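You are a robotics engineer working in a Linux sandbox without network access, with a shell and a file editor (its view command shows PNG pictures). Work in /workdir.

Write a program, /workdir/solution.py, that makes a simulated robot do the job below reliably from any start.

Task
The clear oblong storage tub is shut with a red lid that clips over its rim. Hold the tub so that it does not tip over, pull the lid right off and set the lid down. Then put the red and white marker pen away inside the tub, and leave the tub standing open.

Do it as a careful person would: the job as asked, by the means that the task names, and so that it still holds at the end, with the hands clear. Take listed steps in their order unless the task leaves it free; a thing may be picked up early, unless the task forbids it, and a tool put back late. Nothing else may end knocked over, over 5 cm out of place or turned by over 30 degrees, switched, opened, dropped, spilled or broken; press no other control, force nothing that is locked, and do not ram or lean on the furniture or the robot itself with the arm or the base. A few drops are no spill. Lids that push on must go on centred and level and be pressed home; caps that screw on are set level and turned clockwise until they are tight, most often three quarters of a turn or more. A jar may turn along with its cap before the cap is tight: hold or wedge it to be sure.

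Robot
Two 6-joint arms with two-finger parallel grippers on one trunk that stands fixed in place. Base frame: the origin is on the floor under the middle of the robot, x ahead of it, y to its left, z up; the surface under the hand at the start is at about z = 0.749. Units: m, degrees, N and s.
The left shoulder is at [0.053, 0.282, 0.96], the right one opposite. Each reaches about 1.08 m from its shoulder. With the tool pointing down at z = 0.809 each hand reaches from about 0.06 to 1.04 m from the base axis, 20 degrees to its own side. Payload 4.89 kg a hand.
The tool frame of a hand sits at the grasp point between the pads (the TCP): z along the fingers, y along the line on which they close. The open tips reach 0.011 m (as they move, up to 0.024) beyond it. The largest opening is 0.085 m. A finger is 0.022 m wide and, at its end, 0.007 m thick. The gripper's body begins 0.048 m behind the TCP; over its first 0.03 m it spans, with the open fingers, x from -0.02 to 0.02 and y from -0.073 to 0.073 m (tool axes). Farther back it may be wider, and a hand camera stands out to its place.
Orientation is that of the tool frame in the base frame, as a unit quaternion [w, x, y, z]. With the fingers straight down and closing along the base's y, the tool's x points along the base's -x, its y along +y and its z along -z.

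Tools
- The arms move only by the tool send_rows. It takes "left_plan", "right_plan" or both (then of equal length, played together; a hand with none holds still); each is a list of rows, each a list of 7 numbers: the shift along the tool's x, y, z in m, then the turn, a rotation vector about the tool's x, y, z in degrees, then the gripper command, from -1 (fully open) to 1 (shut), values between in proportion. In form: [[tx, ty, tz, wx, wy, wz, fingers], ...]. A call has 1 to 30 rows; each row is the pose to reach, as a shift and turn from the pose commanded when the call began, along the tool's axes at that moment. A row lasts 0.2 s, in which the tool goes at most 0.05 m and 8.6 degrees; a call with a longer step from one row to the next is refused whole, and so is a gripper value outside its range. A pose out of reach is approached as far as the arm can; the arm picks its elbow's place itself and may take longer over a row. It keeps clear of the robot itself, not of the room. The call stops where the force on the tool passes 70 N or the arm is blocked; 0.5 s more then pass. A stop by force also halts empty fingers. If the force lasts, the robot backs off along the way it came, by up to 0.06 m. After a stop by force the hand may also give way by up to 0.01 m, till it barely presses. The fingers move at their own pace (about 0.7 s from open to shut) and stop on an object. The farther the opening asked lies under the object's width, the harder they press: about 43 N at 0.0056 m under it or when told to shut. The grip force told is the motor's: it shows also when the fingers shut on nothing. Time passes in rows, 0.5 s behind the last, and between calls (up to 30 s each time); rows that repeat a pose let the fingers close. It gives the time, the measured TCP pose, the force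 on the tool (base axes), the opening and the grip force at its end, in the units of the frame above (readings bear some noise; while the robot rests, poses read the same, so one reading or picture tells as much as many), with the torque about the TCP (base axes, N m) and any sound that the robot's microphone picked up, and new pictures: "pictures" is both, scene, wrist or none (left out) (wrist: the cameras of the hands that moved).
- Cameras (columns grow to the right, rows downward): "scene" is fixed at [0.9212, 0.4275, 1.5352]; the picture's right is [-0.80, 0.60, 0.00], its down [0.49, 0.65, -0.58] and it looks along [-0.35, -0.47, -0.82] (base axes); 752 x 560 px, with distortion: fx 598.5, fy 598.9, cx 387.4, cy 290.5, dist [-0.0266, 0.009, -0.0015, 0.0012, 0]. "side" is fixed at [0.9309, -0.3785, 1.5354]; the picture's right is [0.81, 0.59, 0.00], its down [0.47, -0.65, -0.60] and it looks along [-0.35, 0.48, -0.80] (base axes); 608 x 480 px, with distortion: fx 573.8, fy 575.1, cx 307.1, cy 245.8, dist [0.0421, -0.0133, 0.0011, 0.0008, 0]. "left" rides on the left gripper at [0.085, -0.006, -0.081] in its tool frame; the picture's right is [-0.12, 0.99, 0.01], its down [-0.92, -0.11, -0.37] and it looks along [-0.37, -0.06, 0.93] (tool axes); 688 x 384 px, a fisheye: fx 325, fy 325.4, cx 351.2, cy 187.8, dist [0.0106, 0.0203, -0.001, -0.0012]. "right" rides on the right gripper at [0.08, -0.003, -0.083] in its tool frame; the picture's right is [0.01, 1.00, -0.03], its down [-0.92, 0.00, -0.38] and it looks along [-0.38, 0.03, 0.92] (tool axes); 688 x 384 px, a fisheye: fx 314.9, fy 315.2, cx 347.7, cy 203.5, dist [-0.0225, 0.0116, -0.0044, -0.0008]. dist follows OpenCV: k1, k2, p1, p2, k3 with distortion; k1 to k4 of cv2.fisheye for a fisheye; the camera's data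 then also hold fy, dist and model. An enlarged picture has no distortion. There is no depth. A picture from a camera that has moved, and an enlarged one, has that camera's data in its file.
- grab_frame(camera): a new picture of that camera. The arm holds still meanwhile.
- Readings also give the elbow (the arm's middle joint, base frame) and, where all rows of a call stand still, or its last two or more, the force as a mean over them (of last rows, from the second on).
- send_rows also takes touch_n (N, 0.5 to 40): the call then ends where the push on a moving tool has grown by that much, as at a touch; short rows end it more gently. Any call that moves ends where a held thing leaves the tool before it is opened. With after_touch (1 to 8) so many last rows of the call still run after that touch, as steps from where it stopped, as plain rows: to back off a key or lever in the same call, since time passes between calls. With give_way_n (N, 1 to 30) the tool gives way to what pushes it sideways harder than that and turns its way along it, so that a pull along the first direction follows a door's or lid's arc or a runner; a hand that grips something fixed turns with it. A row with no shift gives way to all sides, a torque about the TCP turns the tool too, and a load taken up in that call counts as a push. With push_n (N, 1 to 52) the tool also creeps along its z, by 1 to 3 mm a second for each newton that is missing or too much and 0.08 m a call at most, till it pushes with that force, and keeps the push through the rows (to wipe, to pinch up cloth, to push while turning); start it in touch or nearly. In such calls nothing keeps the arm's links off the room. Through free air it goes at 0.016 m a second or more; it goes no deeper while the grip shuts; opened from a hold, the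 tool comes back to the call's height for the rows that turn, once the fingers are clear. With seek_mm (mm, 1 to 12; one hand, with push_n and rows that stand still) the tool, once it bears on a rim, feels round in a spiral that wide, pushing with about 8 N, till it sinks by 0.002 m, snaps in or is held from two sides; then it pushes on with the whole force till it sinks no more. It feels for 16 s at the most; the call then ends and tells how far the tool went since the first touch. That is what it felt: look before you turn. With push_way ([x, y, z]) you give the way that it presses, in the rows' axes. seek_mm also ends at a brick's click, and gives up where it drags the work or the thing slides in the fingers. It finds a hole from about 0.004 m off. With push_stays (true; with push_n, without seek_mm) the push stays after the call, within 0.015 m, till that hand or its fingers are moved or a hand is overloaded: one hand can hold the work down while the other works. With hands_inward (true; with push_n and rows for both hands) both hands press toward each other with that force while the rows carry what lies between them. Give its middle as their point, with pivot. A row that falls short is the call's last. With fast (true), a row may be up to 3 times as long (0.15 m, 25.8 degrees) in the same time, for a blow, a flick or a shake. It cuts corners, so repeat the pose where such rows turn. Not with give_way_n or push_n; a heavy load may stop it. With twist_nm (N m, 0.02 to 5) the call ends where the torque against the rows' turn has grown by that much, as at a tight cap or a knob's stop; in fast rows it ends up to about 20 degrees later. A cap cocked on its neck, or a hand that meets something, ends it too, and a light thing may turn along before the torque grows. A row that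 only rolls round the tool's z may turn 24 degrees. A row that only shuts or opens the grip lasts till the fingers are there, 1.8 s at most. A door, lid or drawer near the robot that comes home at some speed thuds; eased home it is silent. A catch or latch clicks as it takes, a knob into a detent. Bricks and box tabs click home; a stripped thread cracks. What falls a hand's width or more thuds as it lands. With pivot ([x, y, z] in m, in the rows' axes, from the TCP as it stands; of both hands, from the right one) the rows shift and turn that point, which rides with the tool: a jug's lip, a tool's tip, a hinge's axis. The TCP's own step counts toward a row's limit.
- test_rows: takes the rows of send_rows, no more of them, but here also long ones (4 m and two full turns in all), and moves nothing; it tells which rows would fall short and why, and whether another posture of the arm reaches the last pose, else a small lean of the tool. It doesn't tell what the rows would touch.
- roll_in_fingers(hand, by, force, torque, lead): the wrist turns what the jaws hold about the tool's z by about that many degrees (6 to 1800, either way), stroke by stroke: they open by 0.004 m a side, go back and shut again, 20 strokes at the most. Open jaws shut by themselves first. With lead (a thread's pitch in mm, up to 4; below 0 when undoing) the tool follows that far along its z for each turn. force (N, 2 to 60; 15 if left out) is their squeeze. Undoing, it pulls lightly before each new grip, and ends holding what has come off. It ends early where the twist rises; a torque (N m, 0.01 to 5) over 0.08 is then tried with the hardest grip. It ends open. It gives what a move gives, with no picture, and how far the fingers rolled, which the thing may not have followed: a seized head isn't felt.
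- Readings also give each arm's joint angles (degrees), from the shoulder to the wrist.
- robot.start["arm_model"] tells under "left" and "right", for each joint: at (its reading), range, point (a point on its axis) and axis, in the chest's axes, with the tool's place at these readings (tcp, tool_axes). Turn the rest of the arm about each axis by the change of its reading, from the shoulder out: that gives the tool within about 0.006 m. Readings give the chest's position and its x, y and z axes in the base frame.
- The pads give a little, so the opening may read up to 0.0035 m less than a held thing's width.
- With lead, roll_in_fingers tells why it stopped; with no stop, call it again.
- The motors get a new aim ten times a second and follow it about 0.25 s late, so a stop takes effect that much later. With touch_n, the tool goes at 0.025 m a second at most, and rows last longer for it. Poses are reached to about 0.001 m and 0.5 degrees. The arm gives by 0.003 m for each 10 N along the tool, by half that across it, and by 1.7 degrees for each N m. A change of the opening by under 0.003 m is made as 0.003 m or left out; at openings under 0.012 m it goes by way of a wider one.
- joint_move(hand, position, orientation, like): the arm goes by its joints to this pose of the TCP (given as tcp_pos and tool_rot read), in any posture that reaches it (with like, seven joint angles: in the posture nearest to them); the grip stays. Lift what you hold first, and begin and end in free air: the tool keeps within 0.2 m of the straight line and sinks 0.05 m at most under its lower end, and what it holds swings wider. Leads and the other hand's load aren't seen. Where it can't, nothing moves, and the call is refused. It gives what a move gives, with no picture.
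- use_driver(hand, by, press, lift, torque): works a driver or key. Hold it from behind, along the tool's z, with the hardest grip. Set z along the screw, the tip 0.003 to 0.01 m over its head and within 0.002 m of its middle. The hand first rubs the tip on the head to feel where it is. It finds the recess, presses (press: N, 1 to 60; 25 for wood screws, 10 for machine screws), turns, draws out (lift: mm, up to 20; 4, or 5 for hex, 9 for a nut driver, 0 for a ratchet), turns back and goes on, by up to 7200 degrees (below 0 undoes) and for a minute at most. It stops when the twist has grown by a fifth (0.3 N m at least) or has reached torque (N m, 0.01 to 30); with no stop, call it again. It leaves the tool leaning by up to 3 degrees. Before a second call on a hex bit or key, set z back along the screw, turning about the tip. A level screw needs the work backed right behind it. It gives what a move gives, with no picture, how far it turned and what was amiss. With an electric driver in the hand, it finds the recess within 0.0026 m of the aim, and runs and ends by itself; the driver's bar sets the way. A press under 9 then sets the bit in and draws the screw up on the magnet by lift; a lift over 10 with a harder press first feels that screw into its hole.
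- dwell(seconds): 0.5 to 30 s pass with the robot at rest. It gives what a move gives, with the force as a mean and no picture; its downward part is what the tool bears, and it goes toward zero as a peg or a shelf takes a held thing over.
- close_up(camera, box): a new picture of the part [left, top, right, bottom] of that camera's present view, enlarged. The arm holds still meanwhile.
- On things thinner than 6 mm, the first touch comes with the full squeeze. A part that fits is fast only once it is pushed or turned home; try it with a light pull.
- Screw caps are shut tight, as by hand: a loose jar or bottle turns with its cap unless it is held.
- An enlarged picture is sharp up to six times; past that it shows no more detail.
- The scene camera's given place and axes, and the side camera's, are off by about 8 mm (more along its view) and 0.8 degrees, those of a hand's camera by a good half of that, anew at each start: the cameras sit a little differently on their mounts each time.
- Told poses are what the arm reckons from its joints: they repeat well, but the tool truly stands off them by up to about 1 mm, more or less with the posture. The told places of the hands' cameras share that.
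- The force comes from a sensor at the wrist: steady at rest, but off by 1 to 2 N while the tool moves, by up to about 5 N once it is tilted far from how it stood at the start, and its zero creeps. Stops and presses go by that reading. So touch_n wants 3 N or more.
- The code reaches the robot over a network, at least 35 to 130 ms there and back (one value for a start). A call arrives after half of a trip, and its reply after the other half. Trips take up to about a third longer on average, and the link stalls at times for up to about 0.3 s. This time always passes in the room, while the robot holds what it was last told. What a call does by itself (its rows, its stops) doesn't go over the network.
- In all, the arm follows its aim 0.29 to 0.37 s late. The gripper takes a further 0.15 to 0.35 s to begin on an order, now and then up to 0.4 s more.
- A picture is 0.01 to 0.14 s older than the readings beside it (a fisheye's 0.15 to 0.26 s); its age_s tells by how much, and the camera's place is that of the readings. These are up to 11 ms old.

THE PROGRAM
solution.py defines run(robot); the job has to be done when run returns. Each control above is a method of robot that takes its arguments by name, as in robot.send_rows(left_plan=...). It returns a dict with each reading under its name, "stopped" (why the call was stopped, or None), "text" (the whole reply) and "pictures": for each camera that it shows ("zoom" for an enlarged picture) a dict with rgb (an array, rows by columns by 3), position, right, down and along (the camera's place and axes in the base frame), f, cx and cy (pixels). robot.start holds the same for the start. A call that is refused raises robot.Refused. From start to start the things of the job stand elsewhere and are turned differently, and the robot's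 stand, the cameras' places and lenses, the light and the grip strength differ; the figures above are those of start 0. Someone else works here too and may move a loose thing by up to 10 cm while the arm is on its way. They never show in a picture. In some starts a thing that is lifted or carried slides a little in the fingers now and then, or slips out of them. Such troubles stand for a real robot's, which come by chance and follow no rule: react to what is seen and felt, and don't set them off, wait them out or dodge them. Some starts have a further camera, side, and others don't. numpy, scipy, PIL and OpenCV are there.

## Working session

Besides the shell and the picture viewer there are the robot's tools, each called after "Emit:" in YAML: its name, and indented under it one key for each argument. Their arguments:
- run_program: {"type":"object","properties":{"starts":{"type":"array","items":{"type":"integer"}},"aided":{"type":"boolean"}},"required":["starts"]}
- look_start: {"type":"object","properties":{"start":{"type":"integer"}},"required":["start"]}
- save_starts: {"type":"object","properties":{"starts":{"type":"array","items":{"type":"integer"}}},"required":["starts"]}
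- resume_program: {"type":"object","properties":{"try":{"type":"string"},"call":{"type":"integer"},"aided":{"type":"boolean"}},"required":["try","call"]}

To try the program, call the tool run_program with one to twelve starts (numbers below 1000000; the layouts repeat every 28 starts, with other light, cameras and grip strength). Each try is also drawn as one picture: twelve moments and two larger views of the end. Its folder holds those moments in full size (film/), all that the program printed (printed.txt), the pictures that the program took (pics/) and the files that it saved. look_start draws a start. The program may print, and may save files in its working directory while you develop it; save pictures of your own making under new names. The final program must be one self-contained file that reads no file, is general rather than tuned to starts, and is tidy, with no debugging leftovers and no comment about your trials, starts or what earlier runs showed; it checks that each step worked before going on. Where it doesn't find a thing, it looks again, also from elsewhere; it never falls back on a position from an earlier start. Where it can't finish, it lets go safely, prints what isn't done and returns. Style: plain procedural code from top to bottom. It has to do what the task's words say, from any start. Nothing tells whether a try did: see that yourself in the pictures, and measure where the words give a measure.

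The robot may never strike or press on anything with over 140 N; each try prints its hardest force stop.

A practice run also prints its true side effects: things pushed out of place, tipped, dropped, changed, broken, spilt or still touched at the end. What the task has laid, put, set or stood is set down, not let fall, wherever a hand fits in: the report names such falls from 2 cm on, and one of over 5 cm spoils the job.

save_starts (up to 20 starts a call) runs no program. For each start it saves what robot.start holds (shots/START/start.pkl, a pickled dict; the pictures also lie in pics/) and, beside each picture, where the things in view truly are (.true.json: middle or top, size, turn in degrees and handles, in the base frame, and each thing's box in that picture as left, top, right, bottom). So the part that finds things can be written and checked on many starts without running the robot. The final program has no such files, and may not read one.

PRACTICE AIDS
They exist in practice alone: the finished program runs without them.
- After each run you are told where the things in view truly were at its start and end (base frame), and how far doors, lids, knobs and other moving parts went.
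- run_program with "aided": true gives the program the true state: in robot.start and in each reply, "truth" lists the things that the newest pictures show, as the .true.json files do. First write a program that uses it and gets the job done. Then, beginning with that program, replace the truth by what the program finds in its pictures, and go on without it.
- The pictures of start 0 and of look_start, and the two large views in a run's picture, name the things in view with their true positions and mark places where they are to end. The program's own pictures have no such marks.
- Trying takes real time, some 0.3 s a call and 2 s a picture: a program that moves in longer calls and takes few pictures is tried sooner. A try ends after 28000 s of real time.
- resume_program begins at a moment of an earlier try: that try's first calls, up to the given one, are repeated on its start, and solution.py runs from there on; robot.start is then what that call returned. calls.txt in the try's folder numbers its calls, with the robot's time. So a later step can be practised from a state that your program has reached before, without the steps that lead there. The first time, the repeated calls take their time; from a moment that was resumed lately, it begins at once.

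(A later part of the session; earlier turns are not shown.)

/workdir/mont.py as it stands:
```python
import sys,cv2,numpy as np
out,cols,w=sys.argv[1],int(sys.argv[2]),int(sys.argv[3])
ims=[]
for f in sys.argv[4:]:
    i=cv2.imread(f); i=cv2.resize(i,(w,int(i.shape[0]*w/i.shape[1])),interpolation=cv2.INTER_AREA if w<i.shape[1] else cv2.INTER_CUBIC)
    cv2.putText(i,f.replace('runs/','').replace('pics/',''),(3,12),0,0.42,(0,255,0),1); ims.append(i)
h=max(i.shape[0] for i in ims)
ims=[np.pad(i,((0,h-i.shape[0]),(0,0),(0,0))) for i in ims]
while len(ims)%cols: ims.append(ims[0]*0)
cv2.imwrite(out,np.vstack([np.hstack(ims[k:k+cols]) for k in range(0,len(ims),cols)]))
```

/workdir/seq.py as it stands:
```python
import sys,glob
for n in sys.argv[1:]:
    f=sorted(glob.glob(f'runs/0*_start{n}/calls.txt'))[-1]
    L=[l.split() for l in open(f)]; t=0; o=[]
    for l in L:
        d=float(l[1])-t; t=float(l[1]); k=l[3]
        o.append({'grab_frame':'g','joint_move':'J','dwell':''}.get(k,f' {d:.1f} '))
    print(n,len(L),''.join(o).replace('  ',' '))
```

Emit:
run_program:
  starts: [140,141,142,143,144,145,146,147,148,149]

```text
start 140: the program ran to its end; ended at 203 s after 103 calls; force stops 0; side effects: none; picture: runs/059_start140/film.png
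truly, at the start (base frame, m): trimmings tub middle [0.837, 0.156, 0.779], turned -57.0 degrees; marker pen middle [0.714, -0.175, 0.758], turned 31.0 degrees; small spray bottle trigger middle [0.765, -0.249, 0.929], turned to -0.0 degrees (shut 0.0, open 20.0); small spray bottle middle [0.789, -0.268, 0.861], turned -39.0 degrees; hand vacuum power button middle [0.529, -0.51, 0.901], slid to -0.0 (shut 0.0, open 0.002); hand vacuum middle [0.568, -0.439, 0.825], turned -119.0 degrees; box lid middle [0.877, -0.144, 0.838], turned -152.0 degrees
truly, at the end (base frame, m): trimmings tub middle [0.838, 0.157, 0.779], turned -56.0 degrees; marker pen middle [0.843, 0.159, 0.763], turned 124.0 degrees; hand vacuum power button middle [0.529, -0.51, 0.901], slid to -0.0 (shut 0.0, open 0.002); hand vacuum middle [0.568, -0.439, 0.825], turned -119.0 degrees; lid middle [0.547, -0.175, 0.763], turned -120.0 degrees; small spray bottle trigger middle [0.765, -0.249, 0.929], turned to -0.0 degrees (shut 0.0, open 20.0)
truly, parts that move: small spray bottle trigger turns from 0 (shut) to 20 (open) degrees: -0 at the start, -0 to -0 on the way, -0 at the end; hand vacuum power button slides from 0 (shut) to 2 (open) mm: -0 at the start, -0 to -0 on the way, -0 at the end; kitchen scale tare button slides from 0 (shut) to 2 (open) mm: -0 at the start, -0 to -0 on the way, -0 at the end; top pedestal drawer slides from 0 (shut) to 455 (open) mm: 0 at the start, 0 to 0 on the way, 0 at the end
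The lid lies on the table, and the pen is inside the open tub.

start 141: the program ran to its end; ended at 212 s after 105 calls; force stops 0; side effects: none; picture: runs/059_start141/film.png
truly, at the start (base frame, m): trimmings tub middle [0.865, 0.086, 0.785], turned -35.0 degrees; marker pen middle [0.646, -0.158, 0.764], turned -141.0 degrees; small spray bottle trigger middle [0.82, -0.333, 0.935], turned to -0.0 degrees (shut 0.0, open 20.0); hand vacuum power button middle [0.545, -0.561, 0.907], slid to -0.0 (shut 0.0, open 0.002); lid middle [0.865, 0.086, 0.814], turned -35.0 degrees; small spray bottle middle [0.85, -0.334, 0.867], turned -2.0 degrees; box lid middle [0.895, -0.181, 0.851], turned -137.0 degrees; hand vacuum middle [0.603, -0.507, 0.831], turned -137.0 degrees
truly, at the end (base frame, m): trimmings tub middle [0.864, 0.084, 0.785], turned -35.0 degrees; marker pen middle [0.867, 0.084, 0.768], turned 145.0 degrees; hand vacuum power button middle [0.545, -0.561, 0.907], slid to -0.0 (shut 0.0, open 0.002); hand vacuum middle [0.603, -0.507, 0.831], turned -137.0 degrees; lid middle [0.512, -0.324, 0.768], turned -135.0 degrees
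truly, parts that move: small spray bottle trigger turns from 0 (shut) to 20 (open) degrees: -0 at the start, -0 to -0 on the way, -0 at the end; hand vacuum power button slides from 0 (shut) to 2 (open) mm: -0 at the start, -0 to -0 on the way, -0 at the end; kitchen scale tare button slides from 0 (shut) to 2 (open) mm: -0 at the start, -0 to -0 on the way, -0 at the end; ink pad lid turns from 0 (shut) to 178 (open) degrees: -0 at the start, -0 to -0 on the way, -0 at the end; top pedestal drawer slides from 0 (shut) to 455 (open) mm: 0 at the start, 0 to 0 on the way, 0 at the end
The lid lies on the table, and the pen is inside the open tub.

start 142: the program ran to its end; ended at 171 s after 84 calls; force stops 0; side effects: none; picture: runs/059_start142/film.png
truly, at the start (base frame, m): trimmings tub middle [0.863, 0.267, 0.786], turned -57.0 degrees; marker pen middle [0.773, 0.077, 0.765], turned -112.0 degrees; small spray bottle trigger middle [0.819, -0.095, 0.936], turned to -0.0 degrees (shut 0.0, open 20.0); small spray bottle middle [0.84, -0.118, 0.868], turned -47.0 degrees; hand vacuum power button middle [0.635, -0.431, 0.908], slid to -0.0 (shut 0.0, open 0.002); hand vacuum middle [0.685, -0.369, 0.832], turned -129.0 degrees
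truly, at the end (base frame, m): trimmings tub middle [0.864, 0.267, 0.786], turned -57.0 degrees; marker pen middle [0.862, 0.268, 0.769], turned -57.0 degrees; hand vacuum power button middle [0.635, -0.431, 0.908], slid to -0.0 (shut 0.0, open 0.002); hand vacuum middle [0.685, -0.369, 0.832], turned -129.0 degrees
truly, parts that move: small spray bottle trigger turns from 0 (shut) to 20 (open) degrees: -0 at the start, -0 to -0 on the way, -0 at the end; hand vacuum power button slides from 0 (shut) to 2 (open) mm: -0 at the start, -0 to -0 on the way, -0 at the end; kitchen scale tare button slides from 0 (shut) to 2 (open) mm: -0 at the start, -0 to -0 on the way, -0 at the end; top pedestal drawer slides from 0 (shut) to 455 (open) mm: 0 at the start, 0 to 0 on the way, 0 at the end
The lid lies on the table, and the pen is inside the open tub.

start 143: the program ran to its end; ended at 182 s after 85 calls; force stops 0; side effects: none; picture: runs/059_start143/film.png
truly, at the start (base frame, m): trimmings tub middle [0.817, 0.216, 0.787], turned -47.0 degrees; marker pen middle [0.529, -0.155, 0.766], turned -80.0 degrees; hand vacuum power button middle [0.55, -0.4, 0.909], slid to -0.0 (shut 0.0, open 0.002); small spray bottle trigger middle [0.805, -0.169, 0.937], turned to -0.0 degrees (shut 0.0, open 20.0); lid middle [0.817, 0.216, 0.816], turned -47.0 degrees; hand vacuum middle [0.62, -0.36, 0.833], turned -150.0 degrees; small spray bottle middle [0.82, -0.196, 0.869], turned -62.0 degrees; box lid middle [0.867, -0.059, 0.851], turned -140.0 degrees
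truly, at the end (base frame, m): trimmings tub middle [0.818, 0.217, 0.787], turned -47.0 degrees; marker pen middle [0.819, 0.219, 0.77], turned 133.0 degrees; hand vacuum power button middle [0.55, -0.4, 0.909], slid to -0.0 (shut 0.0, open 0.002); hand vacuum middle [0.62, -0.36, 0.833], turned -150.0 degrees
truly, parts that move: hand vacuum power button slides from 0 (shut) to 2 (open) mm: -0 at the start, -0 to -0 on the way, -0 at the end; small spray bottle trigger turns from 0 (shut) to 20 (open) degrees: -0 at the start, -0 to -0 on the way, -0 at the end; kitchen scale tare button slides from 0 (shut) to 2 (open) mm: -0 at the start, -0 to -0 on the way, -0 at the end; ink pad lid turns from 0 (shut) to 178 (open) degrees: -0 at the start, -0 to -0 on the way, -0 at the end; top pedestal drawer slides from 0 (shut) to 455 (open) mm: 0 at the start, 0 to 0 on the way, 0 at the end
The lid lies on the table, and the pen is inside the open tub.

start 144: the program ran to its end; ended at 172 s after 86 calls; force stops 0; side effects: none; picture: runs/059_start144/film.png
truly, at the start (base frame, m): trimmings tub middle [0.873, 0.081, 0.779], turned -50.0 degrees; marker pen middle [0.754, -0.098, 0.758], turned 5.0 degrees; small spray bottle trigger middle [0.721, -0.29, 0.929], turned to -0.0 degrees (shut 0.0, open 20.0); small spray bottle middle [0.742, -0.312, 0.861], turned -46.0 degrees; hand vacuum power button middle [0.512, -0.552, 0.901], slid to -0.0 (shut 0.0, open 0.002); hand vacuum middle [0.582, -0.513, 0.825], turned -151.0 degrees; box lid middle [0.881, -0.229, 0.842], turned -118.0 degrees
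truly, at the end (base frame, m): trimmings tub middle [0.874, 0.081, 0.779], turned -50.0 degrees; marker pen middle [0.876, 0.081, 0.762], turned 130.0 degrees; hand vacuum power button middle [0.512, -0.552, 0.901], slid to -0.0 (shut 0.0, open 0.002); hand vacuum middle [0.582, -0.513, 0.825], turned -151.0 degrees; small spray bottle trigger middle [0.721, -0.29, 0.929], turned to -0.0 degrees (shut 0.0, open 20.0); lid middle [0.621, -0.232, 0.763], turned -108.0 degrees
truly, parts that move: small spray bottle trigger turns from 0 (shut) to 20 (open) degrees: -0 at the start, -0 to -0 on the way, -0 at the end; hand vacuum power button slides from 0 (shut) to 2 (open) mm: -0 at the start, -0 to -0 on the way, -0 at the end; kitchen scale tare button slides from 0 (shut) to 2 (open) mm: -0 at the start, -0 to -0 on the way, -0 at the end; top pedestal drawer slides from 0 (shut) to 455 (open) mm: 0 at the start, 0 to 0 on the way, 0 at the end; ink pad lid turns from 0 (shut) to 178 (open) degrees: -0 at the start, -0 to -0 on the way, -0 at the end
The lid lies on the table, and the pen is inside the open tub.

start 145: the program ran to its end; ended at 171 s after 84 calls; force stops 0; side effects: none; picture: runs/059_start145/film.png
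truly, at the start (base frame, m): trimmings tub middle [0.851, 0.104, 0.776], turned -55.0 degrees; marker pen middle [0.639, -0.099, 0.755], turned -84.0 degrees; small spray bottle trigger middle [0.779, -0.252, 0.926], turned to -0.0 degrees (shut 0.0, open 20.0); small spray bottle middle [0.777, -0.282, 0.858], turned -92.0 degrees; lid middle [0.851, 0.104, 0.805], turned -55.0 degrees; box lid middle [0.879, -0.185, 0.839], turned -127.0 degrees; hand vacuum power button middle [0.542, -0.55, 0.898], slid to -0.0 (shut 0.0, open 0.002); gift box middle [0.879, -0.185, 0.792], turned -127.0 degrees; hand vacuum middle [0.598, -0.493, 0.822], turned -134.0 degrees; kitchen scale tare button middle [0.78, -0.473, 0.765], slid to -0.0 (shut 0.0, open 0.002)
truly, at the end (base frame, m): trimmings tub middle [0.851, 0.103, 0.776], turned -55.0 degrees; marker pen middle [0.85, 0.103, 0.759], turned -55.0 degrees; hand vacuum power button middle [0.542, -0.55, 0.898], slid to -0.0 (shut 0.0, open 0.002); hand vacuum middle [0.598, -0.493, 0.822], turned -134.0 degrees; lid middle [0.548, -0.27, 0.759], turned -119.0 degrees
truly, parts that move: small spray bottle trigger turns from 0 (shut) to 20 (open) degrees: -0 at the start, -0 to -0 on the way, -0 at the end; hand vacuum power button slides from 0 (shut) to 2 (open) mm: -0 at the start, -0 to -0 on the way, -0 at the end; kitchen scale tare button slides from 0 (shut) to 2 (open) mm: -0 at the start, -0 to -0 on the way, -0 at the end; top pedestal drawer slides from 0 (shut) to 455 (open) mm: 0 at the start, 0 to 0 on the way, 0 at the end; ink pad lid turns from 0 (shut) to 178 (open) degrees: -0 at the start, -0 to -0 on the way, -0 at the end
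The lid lies on the table, and the pen is inside the open tub.

start 146: the program ran to its end; ended at 174 s after 87 calls; force stops 0; side effects: none; picture: runs/059_start146/film.png
truly, at the start (base frame, m): trimmings tub middle [0.81, 0.124, 0.778], turned -59.0 degrees; marker pen middle [0.545, -0.082, 0.757], turned -164.0 degrees; small spray bottle trigger middle [0.7, -0.276, 0.928], turned to -0.0 degrees (shut 0.0, open 20.0); small spray bottle middle [0.695, -0.306, 0.86], turned -101.0 degrees; box lid middle [0.848, -0.209, 0.843], turned -122.0 degrees; hand vacuum power button middle [0.512, -0.524, 0.9], slid to -0.0 (shut 0.0, open 0.002); hand vacuum middle [0.544, -0.45, 0.823], turned -113.0 degrees; gift box middle [0.848, -0.209, 0.795], turned -122.0 degrees; kitchen scale tare button middle [0.74, -0.452, 0.767], slid to -0.0 (shut 0.0, open 0.002); gold sequin jar cap middle [0.942, -0.099, 0.821], turned -171.0 degrees
truly, at the end (base frame, m): trimmings tub middle [0.81, 0.124, 0.778], turned -58.0 degrees; marker pen middle [0.812, 0.123, 0.761], turned 122.0 degrees; hand vacuum power button middle [0.512, -0.524, 0.9], slid to -0.0 (shut 0.0, open 0.002); hand vacuum middle [0.544, -0.45, 0.823], turned -113.0 degrees; small spray bottle trigger middle [0.7, -0.276, 0.928], turned to -0.0 degrees (shut 0.0, open 20.0); lid middle [0.492, -0.262, 0.761], turned -120.0 degrees; small spray bottle middle [0.695, -0.306, 0.86], turned -101.0 degrees
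truly, parts that move: small spray bottle trigger turns from 0 (shut) to 20 (open) degrees: -0 at the start, -0 to -0 on the way, -0 at the end; hand vacuum power button slides from 0 (shut) to 2 (open) mm: -0 at the start, -0 to -0 on the way, -0 at the end; kitchen scale tare button slides from 0 (shut) to 2 (open) mm: -0 at the start, -0 to -0 on the way, -0 at the end; top pedestal drawer slides from 0 (shut) to 455 (open) mm: 0 at the start, 0 to 0 on the way, 0 at the end; ink pad lid turns from 0 (shut) to 178 (open) degrees: -0 at the start, -0 to -0 on the way, -0 at the end
The lid lies on the table, and the pen is inside the open tub.

start 147: the program ran to its end; ended at 173 s after 85 calls; force stops 0; side effects: none; picture: runs/059_start147/film.png
truly, at the start (base frame, m): trimmings tub middle [0.874, 0.157, 0.783], turned -25.0 degrees; marker pen middle [0.784, -0.026, 0.762], turned 140.0 degrees; small spray bottle trigger middle [0.809, -0.214, 0.933], turned to -0.0 degrees (shut 0.0, open 20.0); small spray bottle middle [0.83, -0.236, 0.866], turned -45.0 degrees; hand vacuum power button middle [0.634, -0.52, 0.905], slid to -0.0 (shut 0.0, open 0.002); hand vacuum middle [0.668, -0.447, 0.829], turned -115.0 degrees; box lid middle [0.928, -0.132, 0.848], turned -115.0 degrees; lid middle [0.874, 0.157, 0.813], turned -25.0 degrees
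truly, at the end (base frame, m): trimmings tub middle [0.874, 0.158, 0.784], turned -25.0 degrees; marker pen middle [0.875, 0.159, 0.766], turned 156.0 degrees; hand vacuum power button middle [0.634, -0.52, 0.905], slid to -0.0 (shut 0.0, open 0.002); hand vacuum middle [0.668, -0.447, 0.829], turned -115.0 degrees
truly, parts that move: small spray bottle trigger turns from 0 (shut) to 20 (open) degrees: -0 at the start, -0 to -0 on the way, -0 at the end; hand vacuum power button slides from 0 (shut) to 2 (open) mm: -0 at the start, -0 to -0 on the way, -0 at the end; top pedestal drawer slides from 0 (shut) to 455 (open) mm: 0 at the start, 0 to 0 on the way, 0 at the end
The lid lies on the table, and the pen is inside the open tub.

start 148: the program ran to its end; ended at 230 s after 121 calls; force stops 0; side effects: none; picture: runs/059_start148/film.png
truly, at the start (base frame, m): trimmings tub middle [0.849, 0.117, 0.79], turned -48.0 degrees; marker pen middle [0.729, -0.038, 0.769], turned -61.0 degrees; small spray bottle trigger middle [0.763, -0.276, 0.94], turned to -0.0 degrees (shut 0.0, open 20.0); small spray bottle middle [0.763, -0.306, 0.872], turned -89.0 degrees; hand vacuum power button middle [0.588, -0.542, 0.912], slid to -0.0 (shut 0.0, open 0.002); hand vacuum middle [0.607, -0.464, 0.835], turned -103.0 degrees; box lid middle [0.902, -0.202, 0.85], turned -131.0 degrees; kitchen scale tare button middle [0.808, -0.46, 0.779], slid to -0.0 (shut 0.0, open 0.002); gift box middle [0.902, -0.202, 0.805], turned -131.0 degrees; kitchen scale middle [0.907, -0.484, 0.769], turned -136.0 degrees; sequin dish middle [0.992, -0.343, 0.783], turned -134.0 degrees; lid middle [0.849, 0.117, 0.819], turned -48.0 degrees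; ink pad lid middle [0.783, -0.615, 0.775], turned to -0.0 degrees (shut 0.0, open 178.0)
truly, at the end (base frame, m): trimmings tub middle [0.848, 0.116, 0.79], turned -48.0 degrees; marker pen middle [0.848, 0.115, 0.773], turned -48.0 degrees; hand vacuum power button middle [0.588, -0.542, 0.912], slid to -0.0 (shut 0.0, open 0.002); hand vacuum middle [0.607, -0.464, 0.835], turned -103.0 degrees; small spray bottle trigger middle [0.763, -0.276, 0.94], turned to -0.0 degrees (shut 0.0, open 20.0)
truly, parts that move: small spray bottle trigger turns from 0 (shut) to 20 (open) degrees: -0 at the start, -0 to -0 on the way, -0 at the end; hand vacuum power button slides from 0 (shut) to 2 (open) mm: -0 at the start, -0 to -0 on the way, -0 at the end; kitchen scale tare button slides from 0 (shut) to 2 (open) mm: -0 at the start, -0 to -0 on the way, -0 at the end; ink pad lid turns from 0 (shut) to 178 (open) degrees: -0 at the start, -0 to -0 on the way, -0 at the end; top pedestal drawer slides from 0 (shut) to 455 (open) mm: 0 at the start, 0 to 0 on the way, 0 at the end
The lid lies on the table, and the pen is inside the open tub.

start 149: the program ran to its end; ended at 219 s after 109 calls; force stops 0; side effects: none; picture: runs/059_start149/film.png
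truly, at the start (base frame, m): trimmings tub middle [0.572, 0.601, 0.771], turned -3.0 degrees; marker pen middle [0.584, 0.317, 0.75], turned -7.0 degrees; hand vacuum power button middle [0.729, -0.086, 0.893], slid to -0.0 (shut 0.0, open 0.002); lid middle [0.572, 0.601, 0.8], turned -3.0 degrees; small spray bottle trigger middle [0.73, 0.269, 0.921], turned to -0.0 degrees (shut 0.0, open 20.0); hand vacuum middle [0.709, -0.009, 0.817], turned -76.0 degrees; small spray bottle middle [0.755, 0.252, 0.853], turned -33.0 degrees; box lid middle [0.827, 0.355, 0.832], turned -129.0 degrees; kitchen scale tare button middle [0.916, 0.107, 0.76], slid to -0.0 (shut 0.0, open 0.002); ball of twine middle [0.661, 0.83, 0.777], turned -49.0 degrees
truly, at the end (base frame, m): trimmings tub middle [0.572, 0.598, 0.771], turned -2.0 degrees; marker pen middle [0.571, 0.598, 0.755], turned -3.0 degrees; small spray bottle trigger middle [0.73, 0.269, 0.921], turned to -0.0 degrees (shut 0.0, open 20.0)
truly, parts that move: hand vacuum power button slides from 0 (shut) to 2 (open) mm: -0 at the start, -0 to -0 on the way, -0 at the end; small spray bottle trigger turns from 0 (shut) to 20 (open) degrees: -0 at the start, -0 to -0 on the way, -0 at the end; kitchen scale tare button slides from 0 (shut) to 2 (open) mm: -0 at the start, -0 to -0 on the way, -0 at the end; ink pad lid turns from 0 (shut) to 178 (open) degrees: -0 at the start, -0 to -0 on the way, -0 at the end; top pedestal drawer slides from 0 (shut) to 455 (open) mm: 0 at the start, 0 to 0 on the way, 0 at the end
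The lid lies on the table, and the pen is inside the open tub.
```

```bash
cd /workdir && python seq.py $(seq 140 149) | sed 's/gg*JJgJgJgJ.*5\.[2-5] \(gg* [5-9]\.[0-9] [0-9. ]*JgJ \)/... \1/'; python mont.py m0.png 4 400 $(for n in $(seq 140 149); do ls runs/059_start$n/film/11_*; done)
```

```text
140 103 ... gggg 7.9 2.1 4.4 2.1 3.3 2.2 2.3 JgJ 1.8 3.1 2.2 JgJgJgJ 3.1 g 3.4 2.2 JgJgJgJ 2.7 g 3.6 g 2.0 6.8 3.9 g 4.1 4.6 2.3 2.8 2.3 JgJgJgJ
141 105 ... g 8.9 3.6 4.1 2.2 3.1 2.1 2.4 JgJ 2.0 1.7 3.1 2.2 JgJgJgJ 2.3 g 3.5 g 2.0 3.7 2.8 2.3 JgJgJgJ 2.5 g 3.6 g 2.0 6.8 1.7 g 4.3 4.7 2.1 3.0 2.3 JgJgJgJ
142 84 ... g 8.2 2.0 4.0 2.1 3.3 2.1 2.1 JgJ 1.7 3.1 2.2 JgJgJgJ 2.5 g 3.6 g 1.8 6.7 1.7 g 4.2 4.7 2.3 2.9 2.1 JgJgJgJ
143 85 ... gg 7.8 4.2 2.2 3.4 2.2 2.2 JgJ 1.8 3.2 2.2 JgJgJgJ 2.6 g 3.6 g 2.0 6.9 6.8 1.6 g 4.2 4.7 6.8 3.0 2.2 JgJgJgJ
144 86 ... g 8.1 1.7 4.2 2.1 3.3 2.3 2.0 JgJ 1.6 1.7 3.2 2.1 JgJgJgJ 2.5 g 3.6 g 2.0 6.8 3.5 g 4.2 4.8 2.3 3.0 2.3 JgJgJgJ
145 84 ... g 8.6 2.7 4.3 2.1 3.3 2.1 2.1 JgJ 1.8 3.1 2.1 JgJgJgJ 2.5 g 3.5 g 2.0 6.8 1.9 g 4.4 4.4 2.4 2.7 1.9 JgJgJgJ
146 87 ... gg 8.0 3.2 4.1 2.1 3.3 2.2 2.3 JgJ 1.6 1.7 3.1 2.2 JgJgJgJ 2.7 g 3.5 g 1.8 6.7 4.4 g 4.2 4.6 2.3 3.0 2.1 JgJgJgJ
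147 85 ... g 8.1 1.4 4.1 2.6 3.3 2.2 2.2 JgJ 3.3 2.0 3.1 2.2 JgJgJgJ 2.6 g 3.6 g 2.0 6.8 g 4.2 4.7 2.3 3.0 2.2 JgJgJgJ
148 121 ... g 8.0 0.9 4.0 2.1 3.0 2.0 2.1 JgJ 2.3 1.7 3.0 2.0 JgJgJgJ 2.5 g 2.7 2.1 JgJgJgJ 2.4 g 3.5 g 1.9 3.9 5.0 2.3 3.0 2.0 JgJgJgJ 2.5 g 3.5 g 1.9 5.5 g 4.1 4.6 2.3 2.8 2.0 JgJgJgJ
149 109 ... gg 7.6 3.6 4.3 2.1 3.2 2.2 2.1 JgJ 2.9 1.7 3.2 2.2 JgJgJgJ 2.5 g 2.8 2.2 JgJgJgJ 2.5 g 3.5 g 2.2 6.8 2.0 g 4.2 4.6 3.2 3.0 2.2 JgJgJgJgJgJ
```

View /workdir/m0.png

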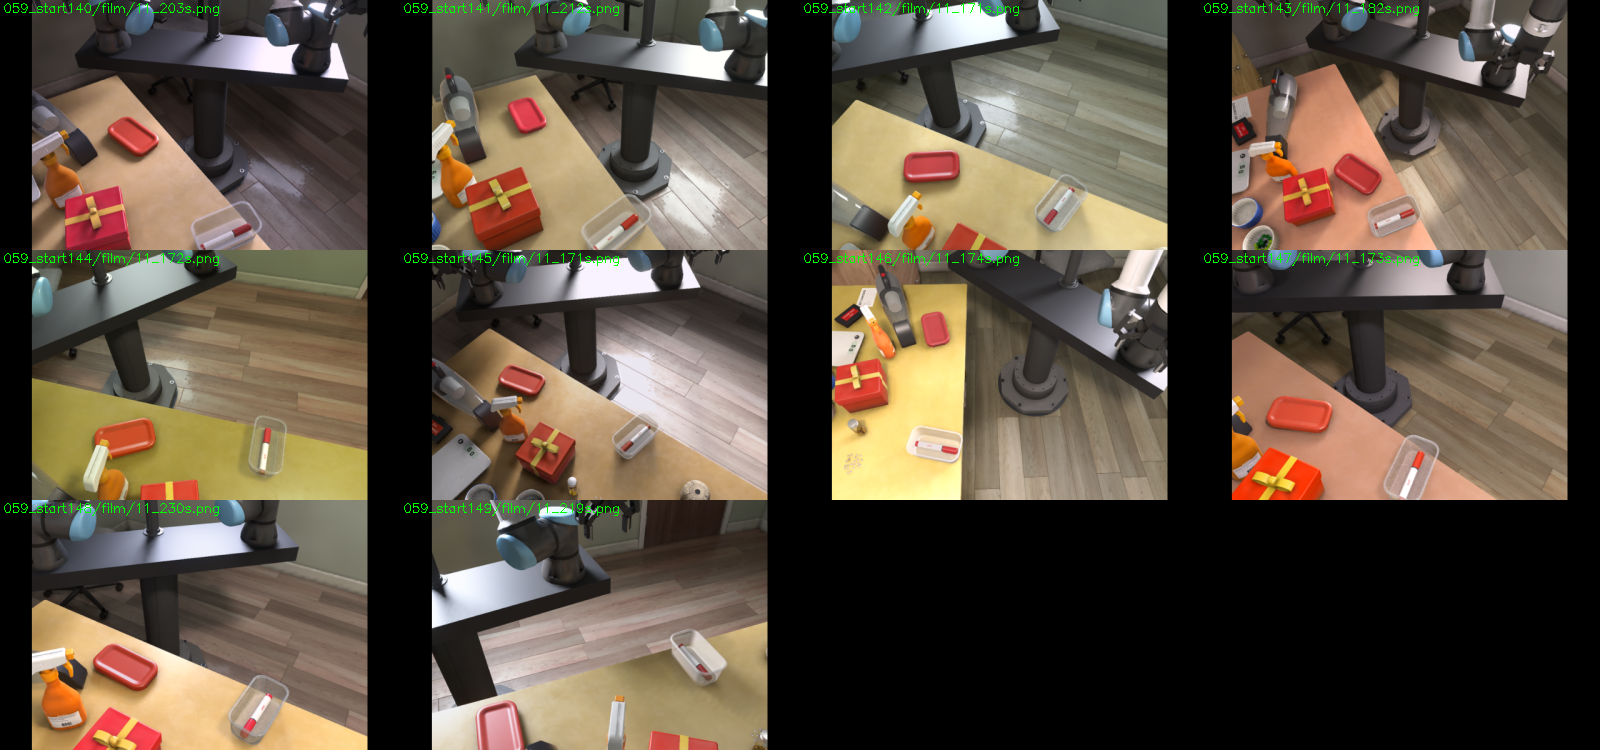

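Emit:
run_program:
  starts: [150,151,152,153,154,155,156,157,158]

```text
start 150: the program ran to its end; ended at 259 s after 130 calls; force stops 0; side effects: none; picture: runs/060_start150/film.png
truly, at the start (base frame, m): trimmings tub middle [0.868, 0.0, 0.786], turned -50.0 degrees; marker pen middle [0.663, -0.193, 0.765], turned 20.0 degrees; small spray bottle trigger middle [0.729, -0.354, 0.936], turned to -0.0 degrees (shut 0.0, open 20.0); small spray bottle middle [0.757, -0.366, 0.868], turned -22.0 degrees; box lid middle [0.856, -0.269, 0.854], turned -142.0 degrees; gift box middle [0.856, -0.269, 0.805], turned -142.0 degrees; hand vacuum power button middle [0.487, -0.6, 0.908], slid to -0.0 (shut 0.0, open 0.002); kitchen scale tare button middle [0.733, -0.574, 0.775], slid to -0.0 (shut 0.0, open 0.002); hand vacuum middle [0.559, -0.564, 0.831], turned -153.0 degrees; gold sequin jar cap middle [1.004, -0.29, 0.829], turned -148.0 degrees; sequin dish middle [0.931, -0.485, 0.779], turned -174.0 degrees; gold sequin jar middle [1.004, -0.29, 0.794], turned -148.0 degrees; kitchen scale middle [0.827, -0.612, 0.765], turned -145.0 degrees
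truly, at the end (base frame, m): trimmings tub middle [0.884, 0.014, 0.786], turned -45.0 degrees; marker pen middle [0.886, 0.014, 0.769], turned -47.0 degrees; hand vacuum power button middle [0.487, -0.6, 0.908], slid to -0.0 (shut 0.0, open 0.002); hand vacuum middle [0.559, -0.564, 0.831], turned -153.0 degrees; small spray bottle trigger middle [0.729, -0.354, 0.936], turned to -0.0 degrees (shut 0.0, open 20.0)
truly, parts that move: small spray bottle trigger turns from 0 (shut) to 20 (open) degrees: -0 at the start, -0 to -0 on the way, -0 at the end; hand vacuum power button slides from 0 (shut) to 2 (open) mm: -0 at the start, -0 to -0 on the way, -0 at the end; kitchen scale tare button slides from 0 (shut) to 2 (open) mm: -0 at the start, -0 to -0 on the way, -0 at the end; top pedestal drawer slides from 0 (shut) to 455 (open) mm: 0 at the start, 0 to 0 on the way, 0 at the end
The lid lies on the table, and the pen is inside the open tub.

start 151: the program ran to its end; ended at 198 s after 99 calls; force stops 0; side effects: none; picture: runs/060_start151/film.png
truly, at the start (base frame, m): trimmings tub middle [0.828, 0.121, 0.788], turned -60.0 degrees; marker pen middle [0.584, -0.1, 0.766], turned 72.0 degrees; small spray bottle trigger middle [0.745, -0.229, 0.938], turned to -0.0 degrees (shut 0.0, open 20.0); small spray bottle middle [0.756, -0.258, 0.87], turned -69.0 degrees; box lid middle [0.874, -0.187, 0.855], turned -149.0 degrees; hand vacuum power button middle [0.491, -0.521, 0.909], slid to -0.0 (shut 0.0, open 0.002); lid middle [0.828, 0.121, 0.817], turned -60.0 degrees
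truly, at the end (base frame, m): trimmings tub middle [0.83, 0.122, 0.788], turned -59.0 degrees; marker pen middle [0.829, 0.119, 0.769], turned 122.0 degrees; hand vacuum power button middle [0.491, -0.521, 0.909], slid to -0.0 (shut 0.0, open 0.002); hand vacuum middle [0.558, -0.477, 0.833], turned -147.0 degrees; lid middle [0.508, -0.287, 0.771], turned -119.0 degrees; small spray bottle trigger middle [0.745, -0.229, 0.938], turned to -0.0 degrees (shut 0.0, open 20.0)
truly, parts that move: small spray bottle trigger turns from 0 (shut) to 20 (open) degrees: -0 at the start, -0 to -0 on the way, -0 at the end; hand vacuum power button slides from 0 (shut) to 2 (open) mm: -0 at the start, -0 to -0 on the way, -0 at the end; top pedestal drawer slides from 0 (shut) to 455 (open) mm: 0 at the start, 0 to 0 on the way, 0 at the end; ink pad lid turns from 0 (shut) to 178 (open) degrees: -0 at the start, -0 to -0 on the way, -0 at the end
The lid lies on the table, and the pen is inside the open tub.

start 152: the program ran to its end; ended at 194 s after 100 calls; force stops 0; side effects: none; picture: runs/060_start152/film.png
truly, at the start (base frame, m): trimmings tub middle [0.856, 0.216, 0.79], turned -42.0 degrees; marker pen middle [0.597, -0.089, 0.769], turned -130.0 degrees; small spray bottle trigger middle [0.806, -0.189, 0.94], turned to -0.0 degrees (shut 0.0, open 20.0); small spray bottle middle [0.833, -0.204, 0.872], turned -29.0 degrees; hand vacuum power button middle [0.604, -0.474, 0.912], slid to -0.0 (shut 0.0, open 0.002); hand vacuum middle [0.639, -0.402, 0.836], turned -116.0 degrees; kitchen scale tare button middle [0.808, -0.376, 0.779], slid to -0.0 (shut 0.0, open 0.002); box lid middle [0.946, -0.047, 0.852], turned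 -129.0 degrees
truly, at the end (base frame, m): trimmings tub middle [0.855, 0.216, 0.79], turned -42.0 degrees; marker pen middle [0.856, 0.215, 0.774], turned -42.0 degrees; hand vacuum power button middle [0.604, -0.474, 0.912], slid to -0.0 (shut 0.0, open 0.002); hand vacuum middle [0.639, -0.402, 0.836], turned -116.0 degrees
truly, parts that move: small spray bottle trigger turns from 0 (shut) to 20 (open) degrees: -0 at the start, -0 to -0 on the way, -0 at the end; hand vacuum power button slides from 0 (shut) to 2 (open) mm: -0 at the start, -0 to -0 on the way, -0 at the end; kitchen scale tare button slides from 0 (shut) to 2 (open) mm: -0 at the start, -0 to -0 on the way, -0 at the end; ink pad lid turns from 0 (shut) to 178 (open) degrees: -0 at the start, -0 to -0 on the way, -0 at the end; top pedestal drawer slides from 0 (shut) to 455 (open) mm: 0 at the start, 0 to 0 on the way, 0 at the end
The lid lies on the table, and the pen is inside the open tub.

start 153: the program ran to its end; ended at 240 s after 122 calls; force stops 0; side effects: none; picture: runs/060_start153/film.png
truly, at the start (base frame, m): trimmings tub middle [0.856, 0.107, 0.779], turned -45.0 degrees; marker pen middle [0.71, -0.228, 0.758], turned 72.0 degrees; small spray bottle trigger middle [0.787, -0.295, 0.929], turned to -0.0 degrees (shut 0.0, open 20.0); small spray bottle middle [0.812, -0.312, 0.862], turned -35.0 degrees; hand vacuum power button middle [0.576, -0.585, 0.901], slid to -0.0 (shut 0.0, open 0.002); lid middle [0.856, 0.107, 0.809], turned -45.0 degrees; hand vacuum middle [0.609, -0.511, 0.825], turned -114.0 degrees; box lid middle [0.942, -0.207, 0.844], turned -107.0 degrees
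truly, at the end (base frame, m): trimmings tub middle [0.855, 0.106, 0.78], turned -44.0 degrees; marker pen middle [0.854, 0.106, 0.763], turned 136.0 degrees; hand vacuum power button middle [0.576, -0.585, 0.901], slid to -0.0 (shut 0.0, open 0.002); hand vacuum middle [0.609, -0.511, 0.825], turned -114.0 degrees; lid middle [0.595, -0.224, 0.763], turned -105.0 degrees; small spray bottle trigger middle [0.787, -0.295, 0.929], turned to -0.0 degrees (shut 0.0, open 20.0)
truly, parts that move: small spray bottle trigger turns from 0 (shut) to 20 (open) degrees: -0 at the start, -0 to -0 on the way, -0 at the end; hand vacuum power button slides from 0 (shut) to 2 (open) mm: -0 at the start, -0 to -0 on the way, -0 at the end; kitchen scale tare button slides from 0 (shut) to 2 (open) mm: -0 at the start, -0 to -0 on the way, -0 at the end; ink pad lid turns from 0 (shut) to 178 (open) degrees: -0 at the start, -0 to -0 on the way, -0 at the end
The lid lies on the table, and the pen is inside the open tub.

start 154: the program ran to its end; ended at 177 s after 91 calls; force stops 0; side effects: none; picture: runs/060_start154/film.png
truly, at the start (base frame, m): trimmings tub middle [0.899, 0.099, 0.779], turned -38.0 degrees; marker pen middle [0.606, -0.271, 0.758], turned -173.0 degrees; small spray bottle trigger middle [0.838, -0.262, 0.929], turned to -0.0 degrees (shut 0.0, open 20.0); small spray bottle middle [0.844, -0.291, 0.861], turned -77.0 degrees; hand vacuum power button middle [0.56, -0.518, 0.901], slid to -0.0 (shut 0.0, open 0.002); hand vacuum middle [0.631, -0.48, 0.825], turned -152.0 degrees; kitchen scale tare button middle [0.834, -0.48, 0.768], slid to -0.0 (shut 0.0, open 0.002); box lid middle [0.927, -0.178, 0.843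], turned -114.0 degrees; ink pad lid middle [0.754, -0.58, 0.765], turned to -0.0 degrees (shut 0.0, open 178.0); ink pad middle [0.757, -0.581, 0.756], turned -112.0 degrees; gift box middle [0.927, -0.178, 0.796], turned -114.0 degrees; kitchen scale middle [0.932, -0.507, 0.758], turned -138.0 degrees; packing card middle [0.673, -0.68, 0.749], turned -134.0 degrees; sequin dish middle [1.049, -0.405, 0.772], turned -158.0 degrees
truly, at the end (base frame, m): trimmings tub middle [0.899, 0.099, 0.779], turned -38.0 degrees; marker pen middle [0.901, 0.1, 0.762], turned 142.0 degrees; hand vacuum power button middle [0.56, -0.518, 0.901], slid to -0.0 (shut 0.0, open 0.002); hand vacuum middle [0.631, -0.48, 0.825], turned -152.0 degrees
truly, parts that move: small spray bottle trigger turns from 0 (shut) to 20 (open) degrees: -0 at the start, -0 to -0 on the way, -0 at the end; hand vacuum power button slides from 0 (shut) to 2 (open) mm: -0 at the start, -0 to -0 on the way, -0 at the end; kitchen scale tare button slides from 0 (shut) to 2 (open) mm: -0 at the start, -0 to -0 on the way, -0 at the end; ink pad lid turns from 0 (shut) to 178 (open) degrees: -0 at the start, -0 to -0 on the way, -0 at the end; top pedestal drawer slides from 0 (shut) to 455 (open) mm: 0 at the start, 0 to 0 on the way, 0 at the end
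The lid lies on the table, and the pen is inside the open tub.

start 155: the program ran to its end; ended at 175 s after 85 calls; force stops 0; side effects: none; picture: runs/060_start155/film.png
truly, at the start (base frame, m): trimmings tub middle [0.853, 0.128, 0.786], turned -32.0 degrees; marker pen middle [0.75, 0.029, 0.765], turned 21.0 degrees; small spray bottle trigger middle [0.786, -0.25, 0.936], turned to -0.0 degrees (shut 0.0, open 20.0); hand vacuum power button middle [0.511, -0.497, 0.908], slid to -0.0 (shut 0.0, open 0.002); small spray bottle middle [0.802, -0.277, 0.868], turned -60.0 degrees; hand vacuum middle [0.578, -0.453, 0.832], turned -147.0 degrees; lid middle [0.853, 0.128, 0.815], turned -32.0 degrees; box lid middle [0.887, -0.166, 0.852], turned -112.0 degrees; kitchen scale tare button middle [0.762, -0.447, 0.775], slid to -0.0 (shut 0.0, open 0.002); gift box middle [0.887, -0.166, 0.804], turned -112.0 degrees
truly, at the end (base frame, m): trimmings tub middle [0.853, 0.129, 0.786], turned -32.0 degrees; marker pen middle [0.856, 0.129, 0.769], turned 149.0 degrees; hand vacuum power button middle [0.511, -0.497, 0.908], slid to -0.0 (shut 0.0, open 0.002); hand vacuum middle [0.578, -0.453, 0.832], turned -147.0 degrees
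truly, parts that move: small spray bottle trigger turns from 0 (shut) to 20 (open) degrees: -0 at the start, -0 to -0 on the way, -0 at the end; hand vacuum power button slides from 0 (shut) to 2 (open) mm: -0 at the start, -0 to -0 on the way, -0 at the end; kitchen scale tare button slides from 0 (shut) to 2 (open) mm: -0 at the start, -0 to -0 on the way, -0 at the end; top pedestal drawer slides from 0 (shut) to 455 (open) mm: 0 at the start, 0 to 0 on the way, 0 at the end
The lid lies on the table, and the pen is inside the open tub.

start 156: the program ran to its end; ended at 171 s after 86 calls; force stops 0; side effects: none; picture: runs/060_start156/film.png
truly, at the start (base frame, m): trimmings tub middle [0.874, 0.176, 0.784], turned -32.0 degrees; marker pen middle [0.794, 0.018, 0.762], turned 65.0 degrees; small spray bottle trigger middle [0.761, -0.182, 0.934], turned to -0.0 degrees (shut 0.0, open 20.0); hand vacuum power button middle [0.575, -0.433, 0.905], slid to -0.0 (shut 0.0, open 0.002); small spray bottle middle [0.79, -0.191, 0.866], turned -18.0 degrees; hand vacuum middle [0.645, -0.393, 0.829], turned -151.0 degrees; box lid middle [0.913, -0.092, 0.843], turned -169.0 degrees; lid middle [0.874, 0.176, 0.813], turned -32.0 degrees
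truly, at the end (base frame, m): trimmings tub middle [0.873, 0.175, 0.784], turned -32.0 degrees; marker pen middle [0.879, 0.18, 0.766], turned 149.0 degrees; hand vacuum power button middle [0.575, -0.433, 0.905], slid to -0.0 (shut 0.0, open 0.002); hand vacuum middle [0.645, -0.393, 0.829], turned -151.0 degrees
truly, parts that move: small spray bottle trigger turns from 0 (shut) to 20 (open) degrees: -0 at the start, -0 to -0 on the way, -0 at the end; hand vacuum power button slides from 0 (shut) to 2 (open) mm: -0 at the start, -0 to -0 on the way, -0 at the end; top pedestal drawer slides from 0 (shut) to 455 (open) mm: 0 at the start, 0 to 0 on the way, 0 at the end; kitchen scale tare button slides from 0 (shut) to 2 (open) mm: -0 at the start, -0 to -0 on the way, -0 at the end
The lid lies on the table, and the pen is inside the open tub.

start 157: the program ran to its end; ended at 218 s after 106 calls; force stops 0; side effects: none; picture: runs/060_start157/film.png
truly, at the start (base frame, m): trimmings tub middle [0.856, 0.075, 0.771], turned -53.0 degrees; marker pen middle [0.851, -0.132, 0.75], turned 20.0 degrees; small spray bottle trigger middle [0.777, -0.295, 0.921], turned to -0.0 degrees (shut 0.0, open 20.0); small spray bottle middle [0.797, -0.319, 0.853], turned -49.0 degrees; hand vacuum power button middle [0.487, -0.531, 0.893], slid to -0.0 (shut 0.0, open 0.002); hand vacuum middle [0.559, -0.496, 0.817], turned -154.0 degrees; box lid middle [0.891, -0.244, 0.833], turned -138.0 degrees; lid middle [0.856, 0.075, 0.8], turned -53.0 degrees; kitchen scale tare button middle [0.754, -0.501, 0.76], slid to -0.0 (shut 0.0, open 0.002); gift box middle [0.891, -0.244, 0.787], turned -138.0 degrees; ink pad lid middle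 [0.686, -0.6, 0.756], turned to -0.0 degrees (shut 0.0, open 178.0); ink pad middle [0.688, -0.601, 0.748], turned -138.0 degrees
truly, at the end (base frame, m): trimmings tub middle [0.857, 0.076, 0.771], turned -53.0 degrees; marker pen middle [0.859, 0.076, 0.754], turned 127.0 degrees; hand vacuum power button middle [0.487, -0.531, 0.893], slid to -0.0 (shut 0.0, open 0.002); hand vacuum middle [0.559, -0.496, 0.817], turned -154.0 degrees; small spray bottle trigger middle [0.777, -0.295, 0.921], turned to -0.0 degrees (shut 0.0, open 20.0)
truly, parts that move: small spray bottle trigger turns from 0 (shut) to 20 (open) degrees: -0 at the start, -0 to -0 on the way, -0 at the end; hand vacuum power button slides from 0 (shut) to 2 (open) mm: -0 at the start, -0 to -0 on the way, -0 at the end; kitchen scale tare button slides from 0 (shut) to 2 (open) mm: -0 at the start, -0 to -0 on the way, -0 at the end; ink pad lid turns from 0 (shut) to 178 (open) degrees: -0 at the start, -0 to -0 on the way, -0 at the end; top pedestal drawer slides from 0 (shut) to 455 (open) mm: 0 at the start, 0 to 0 on the way, 0 at the end
The lid lies on the table, and the pen is inside the open tub.

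start 158: the program ran to its end; ended at 179 s after 86 calls; force stops 0; side effects: none; picture: runs/060_start158/film.png
truly, at the start (base frame, m): trimmings tub middle [0.854, 0.123, 0.79], turned -34.0 degrees; marker pen middle [0.546, -0.183, 0.769], turned -173.0 degrees; small spray bottle trigger middle [0.735, -0.286, 0.94], turned to -0.0 degrees (shut 0.0, open 20.0); small spray bottle middle [0.757, -0.308, 0.872], turned -45.0 degrees; lid middle [0.854, 0.123, 0.819], turned -34.0 degrees; box lid middle [0.886, -0.233, 0.857], turned -143.0 degrees; hand vacuum power button middle [0.545, -0.551, 0.912], slid to -0.0 (shut 0.0, open 0.002)
truly, at the end (base frame, m): trimmings tub middle [0.854, 0.122, 0.79], turned -33.0 degrees; marker pen middle [0.856, 0.122, 0.773], turned 147.0 degrees; hand vacuum power button middle [0.545, -0.551, 0.912], slid to -0.0 (shut 0.0, open 0.002); hand vacuum middle [0.602, -0.495, 0.836], turned -135.0 degrees; lid middle [0.535, -0.354, 0.773], turned -135.0 degrees; small spray bottle trigger middle [0.735, -0.286, 0.94], turned to -0.0 degrees (shut 0.0, open 20.0)
truly, parts that move: small spray bottle trigger turns from 0 (shut) to 20 (open) degrees: -0 at the start, -0 to -0 on the way, -0 at the end; hand vacuum power button slides from 0 (shut) to 2 (open) mm: -0 at the start, -0 to -0 on the way, -0 at the end; ink pad lid turns from 0 (shut) to 178 (open) degrees: -0 at the start, -0 to -0 on the way, -0 at the end; top pedestal drawer slides from 0 (shut) to 455 (open) mm: 0 at the start, 0 to 0 on the way, 0 at the end; kitchen scale tare button slides from 0 (shut) to 2 (open) mm: -0 at the start, -0 to -0 on the way, -0 at the end
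The lid lies on the table, and the pen is inside the open tub.
```

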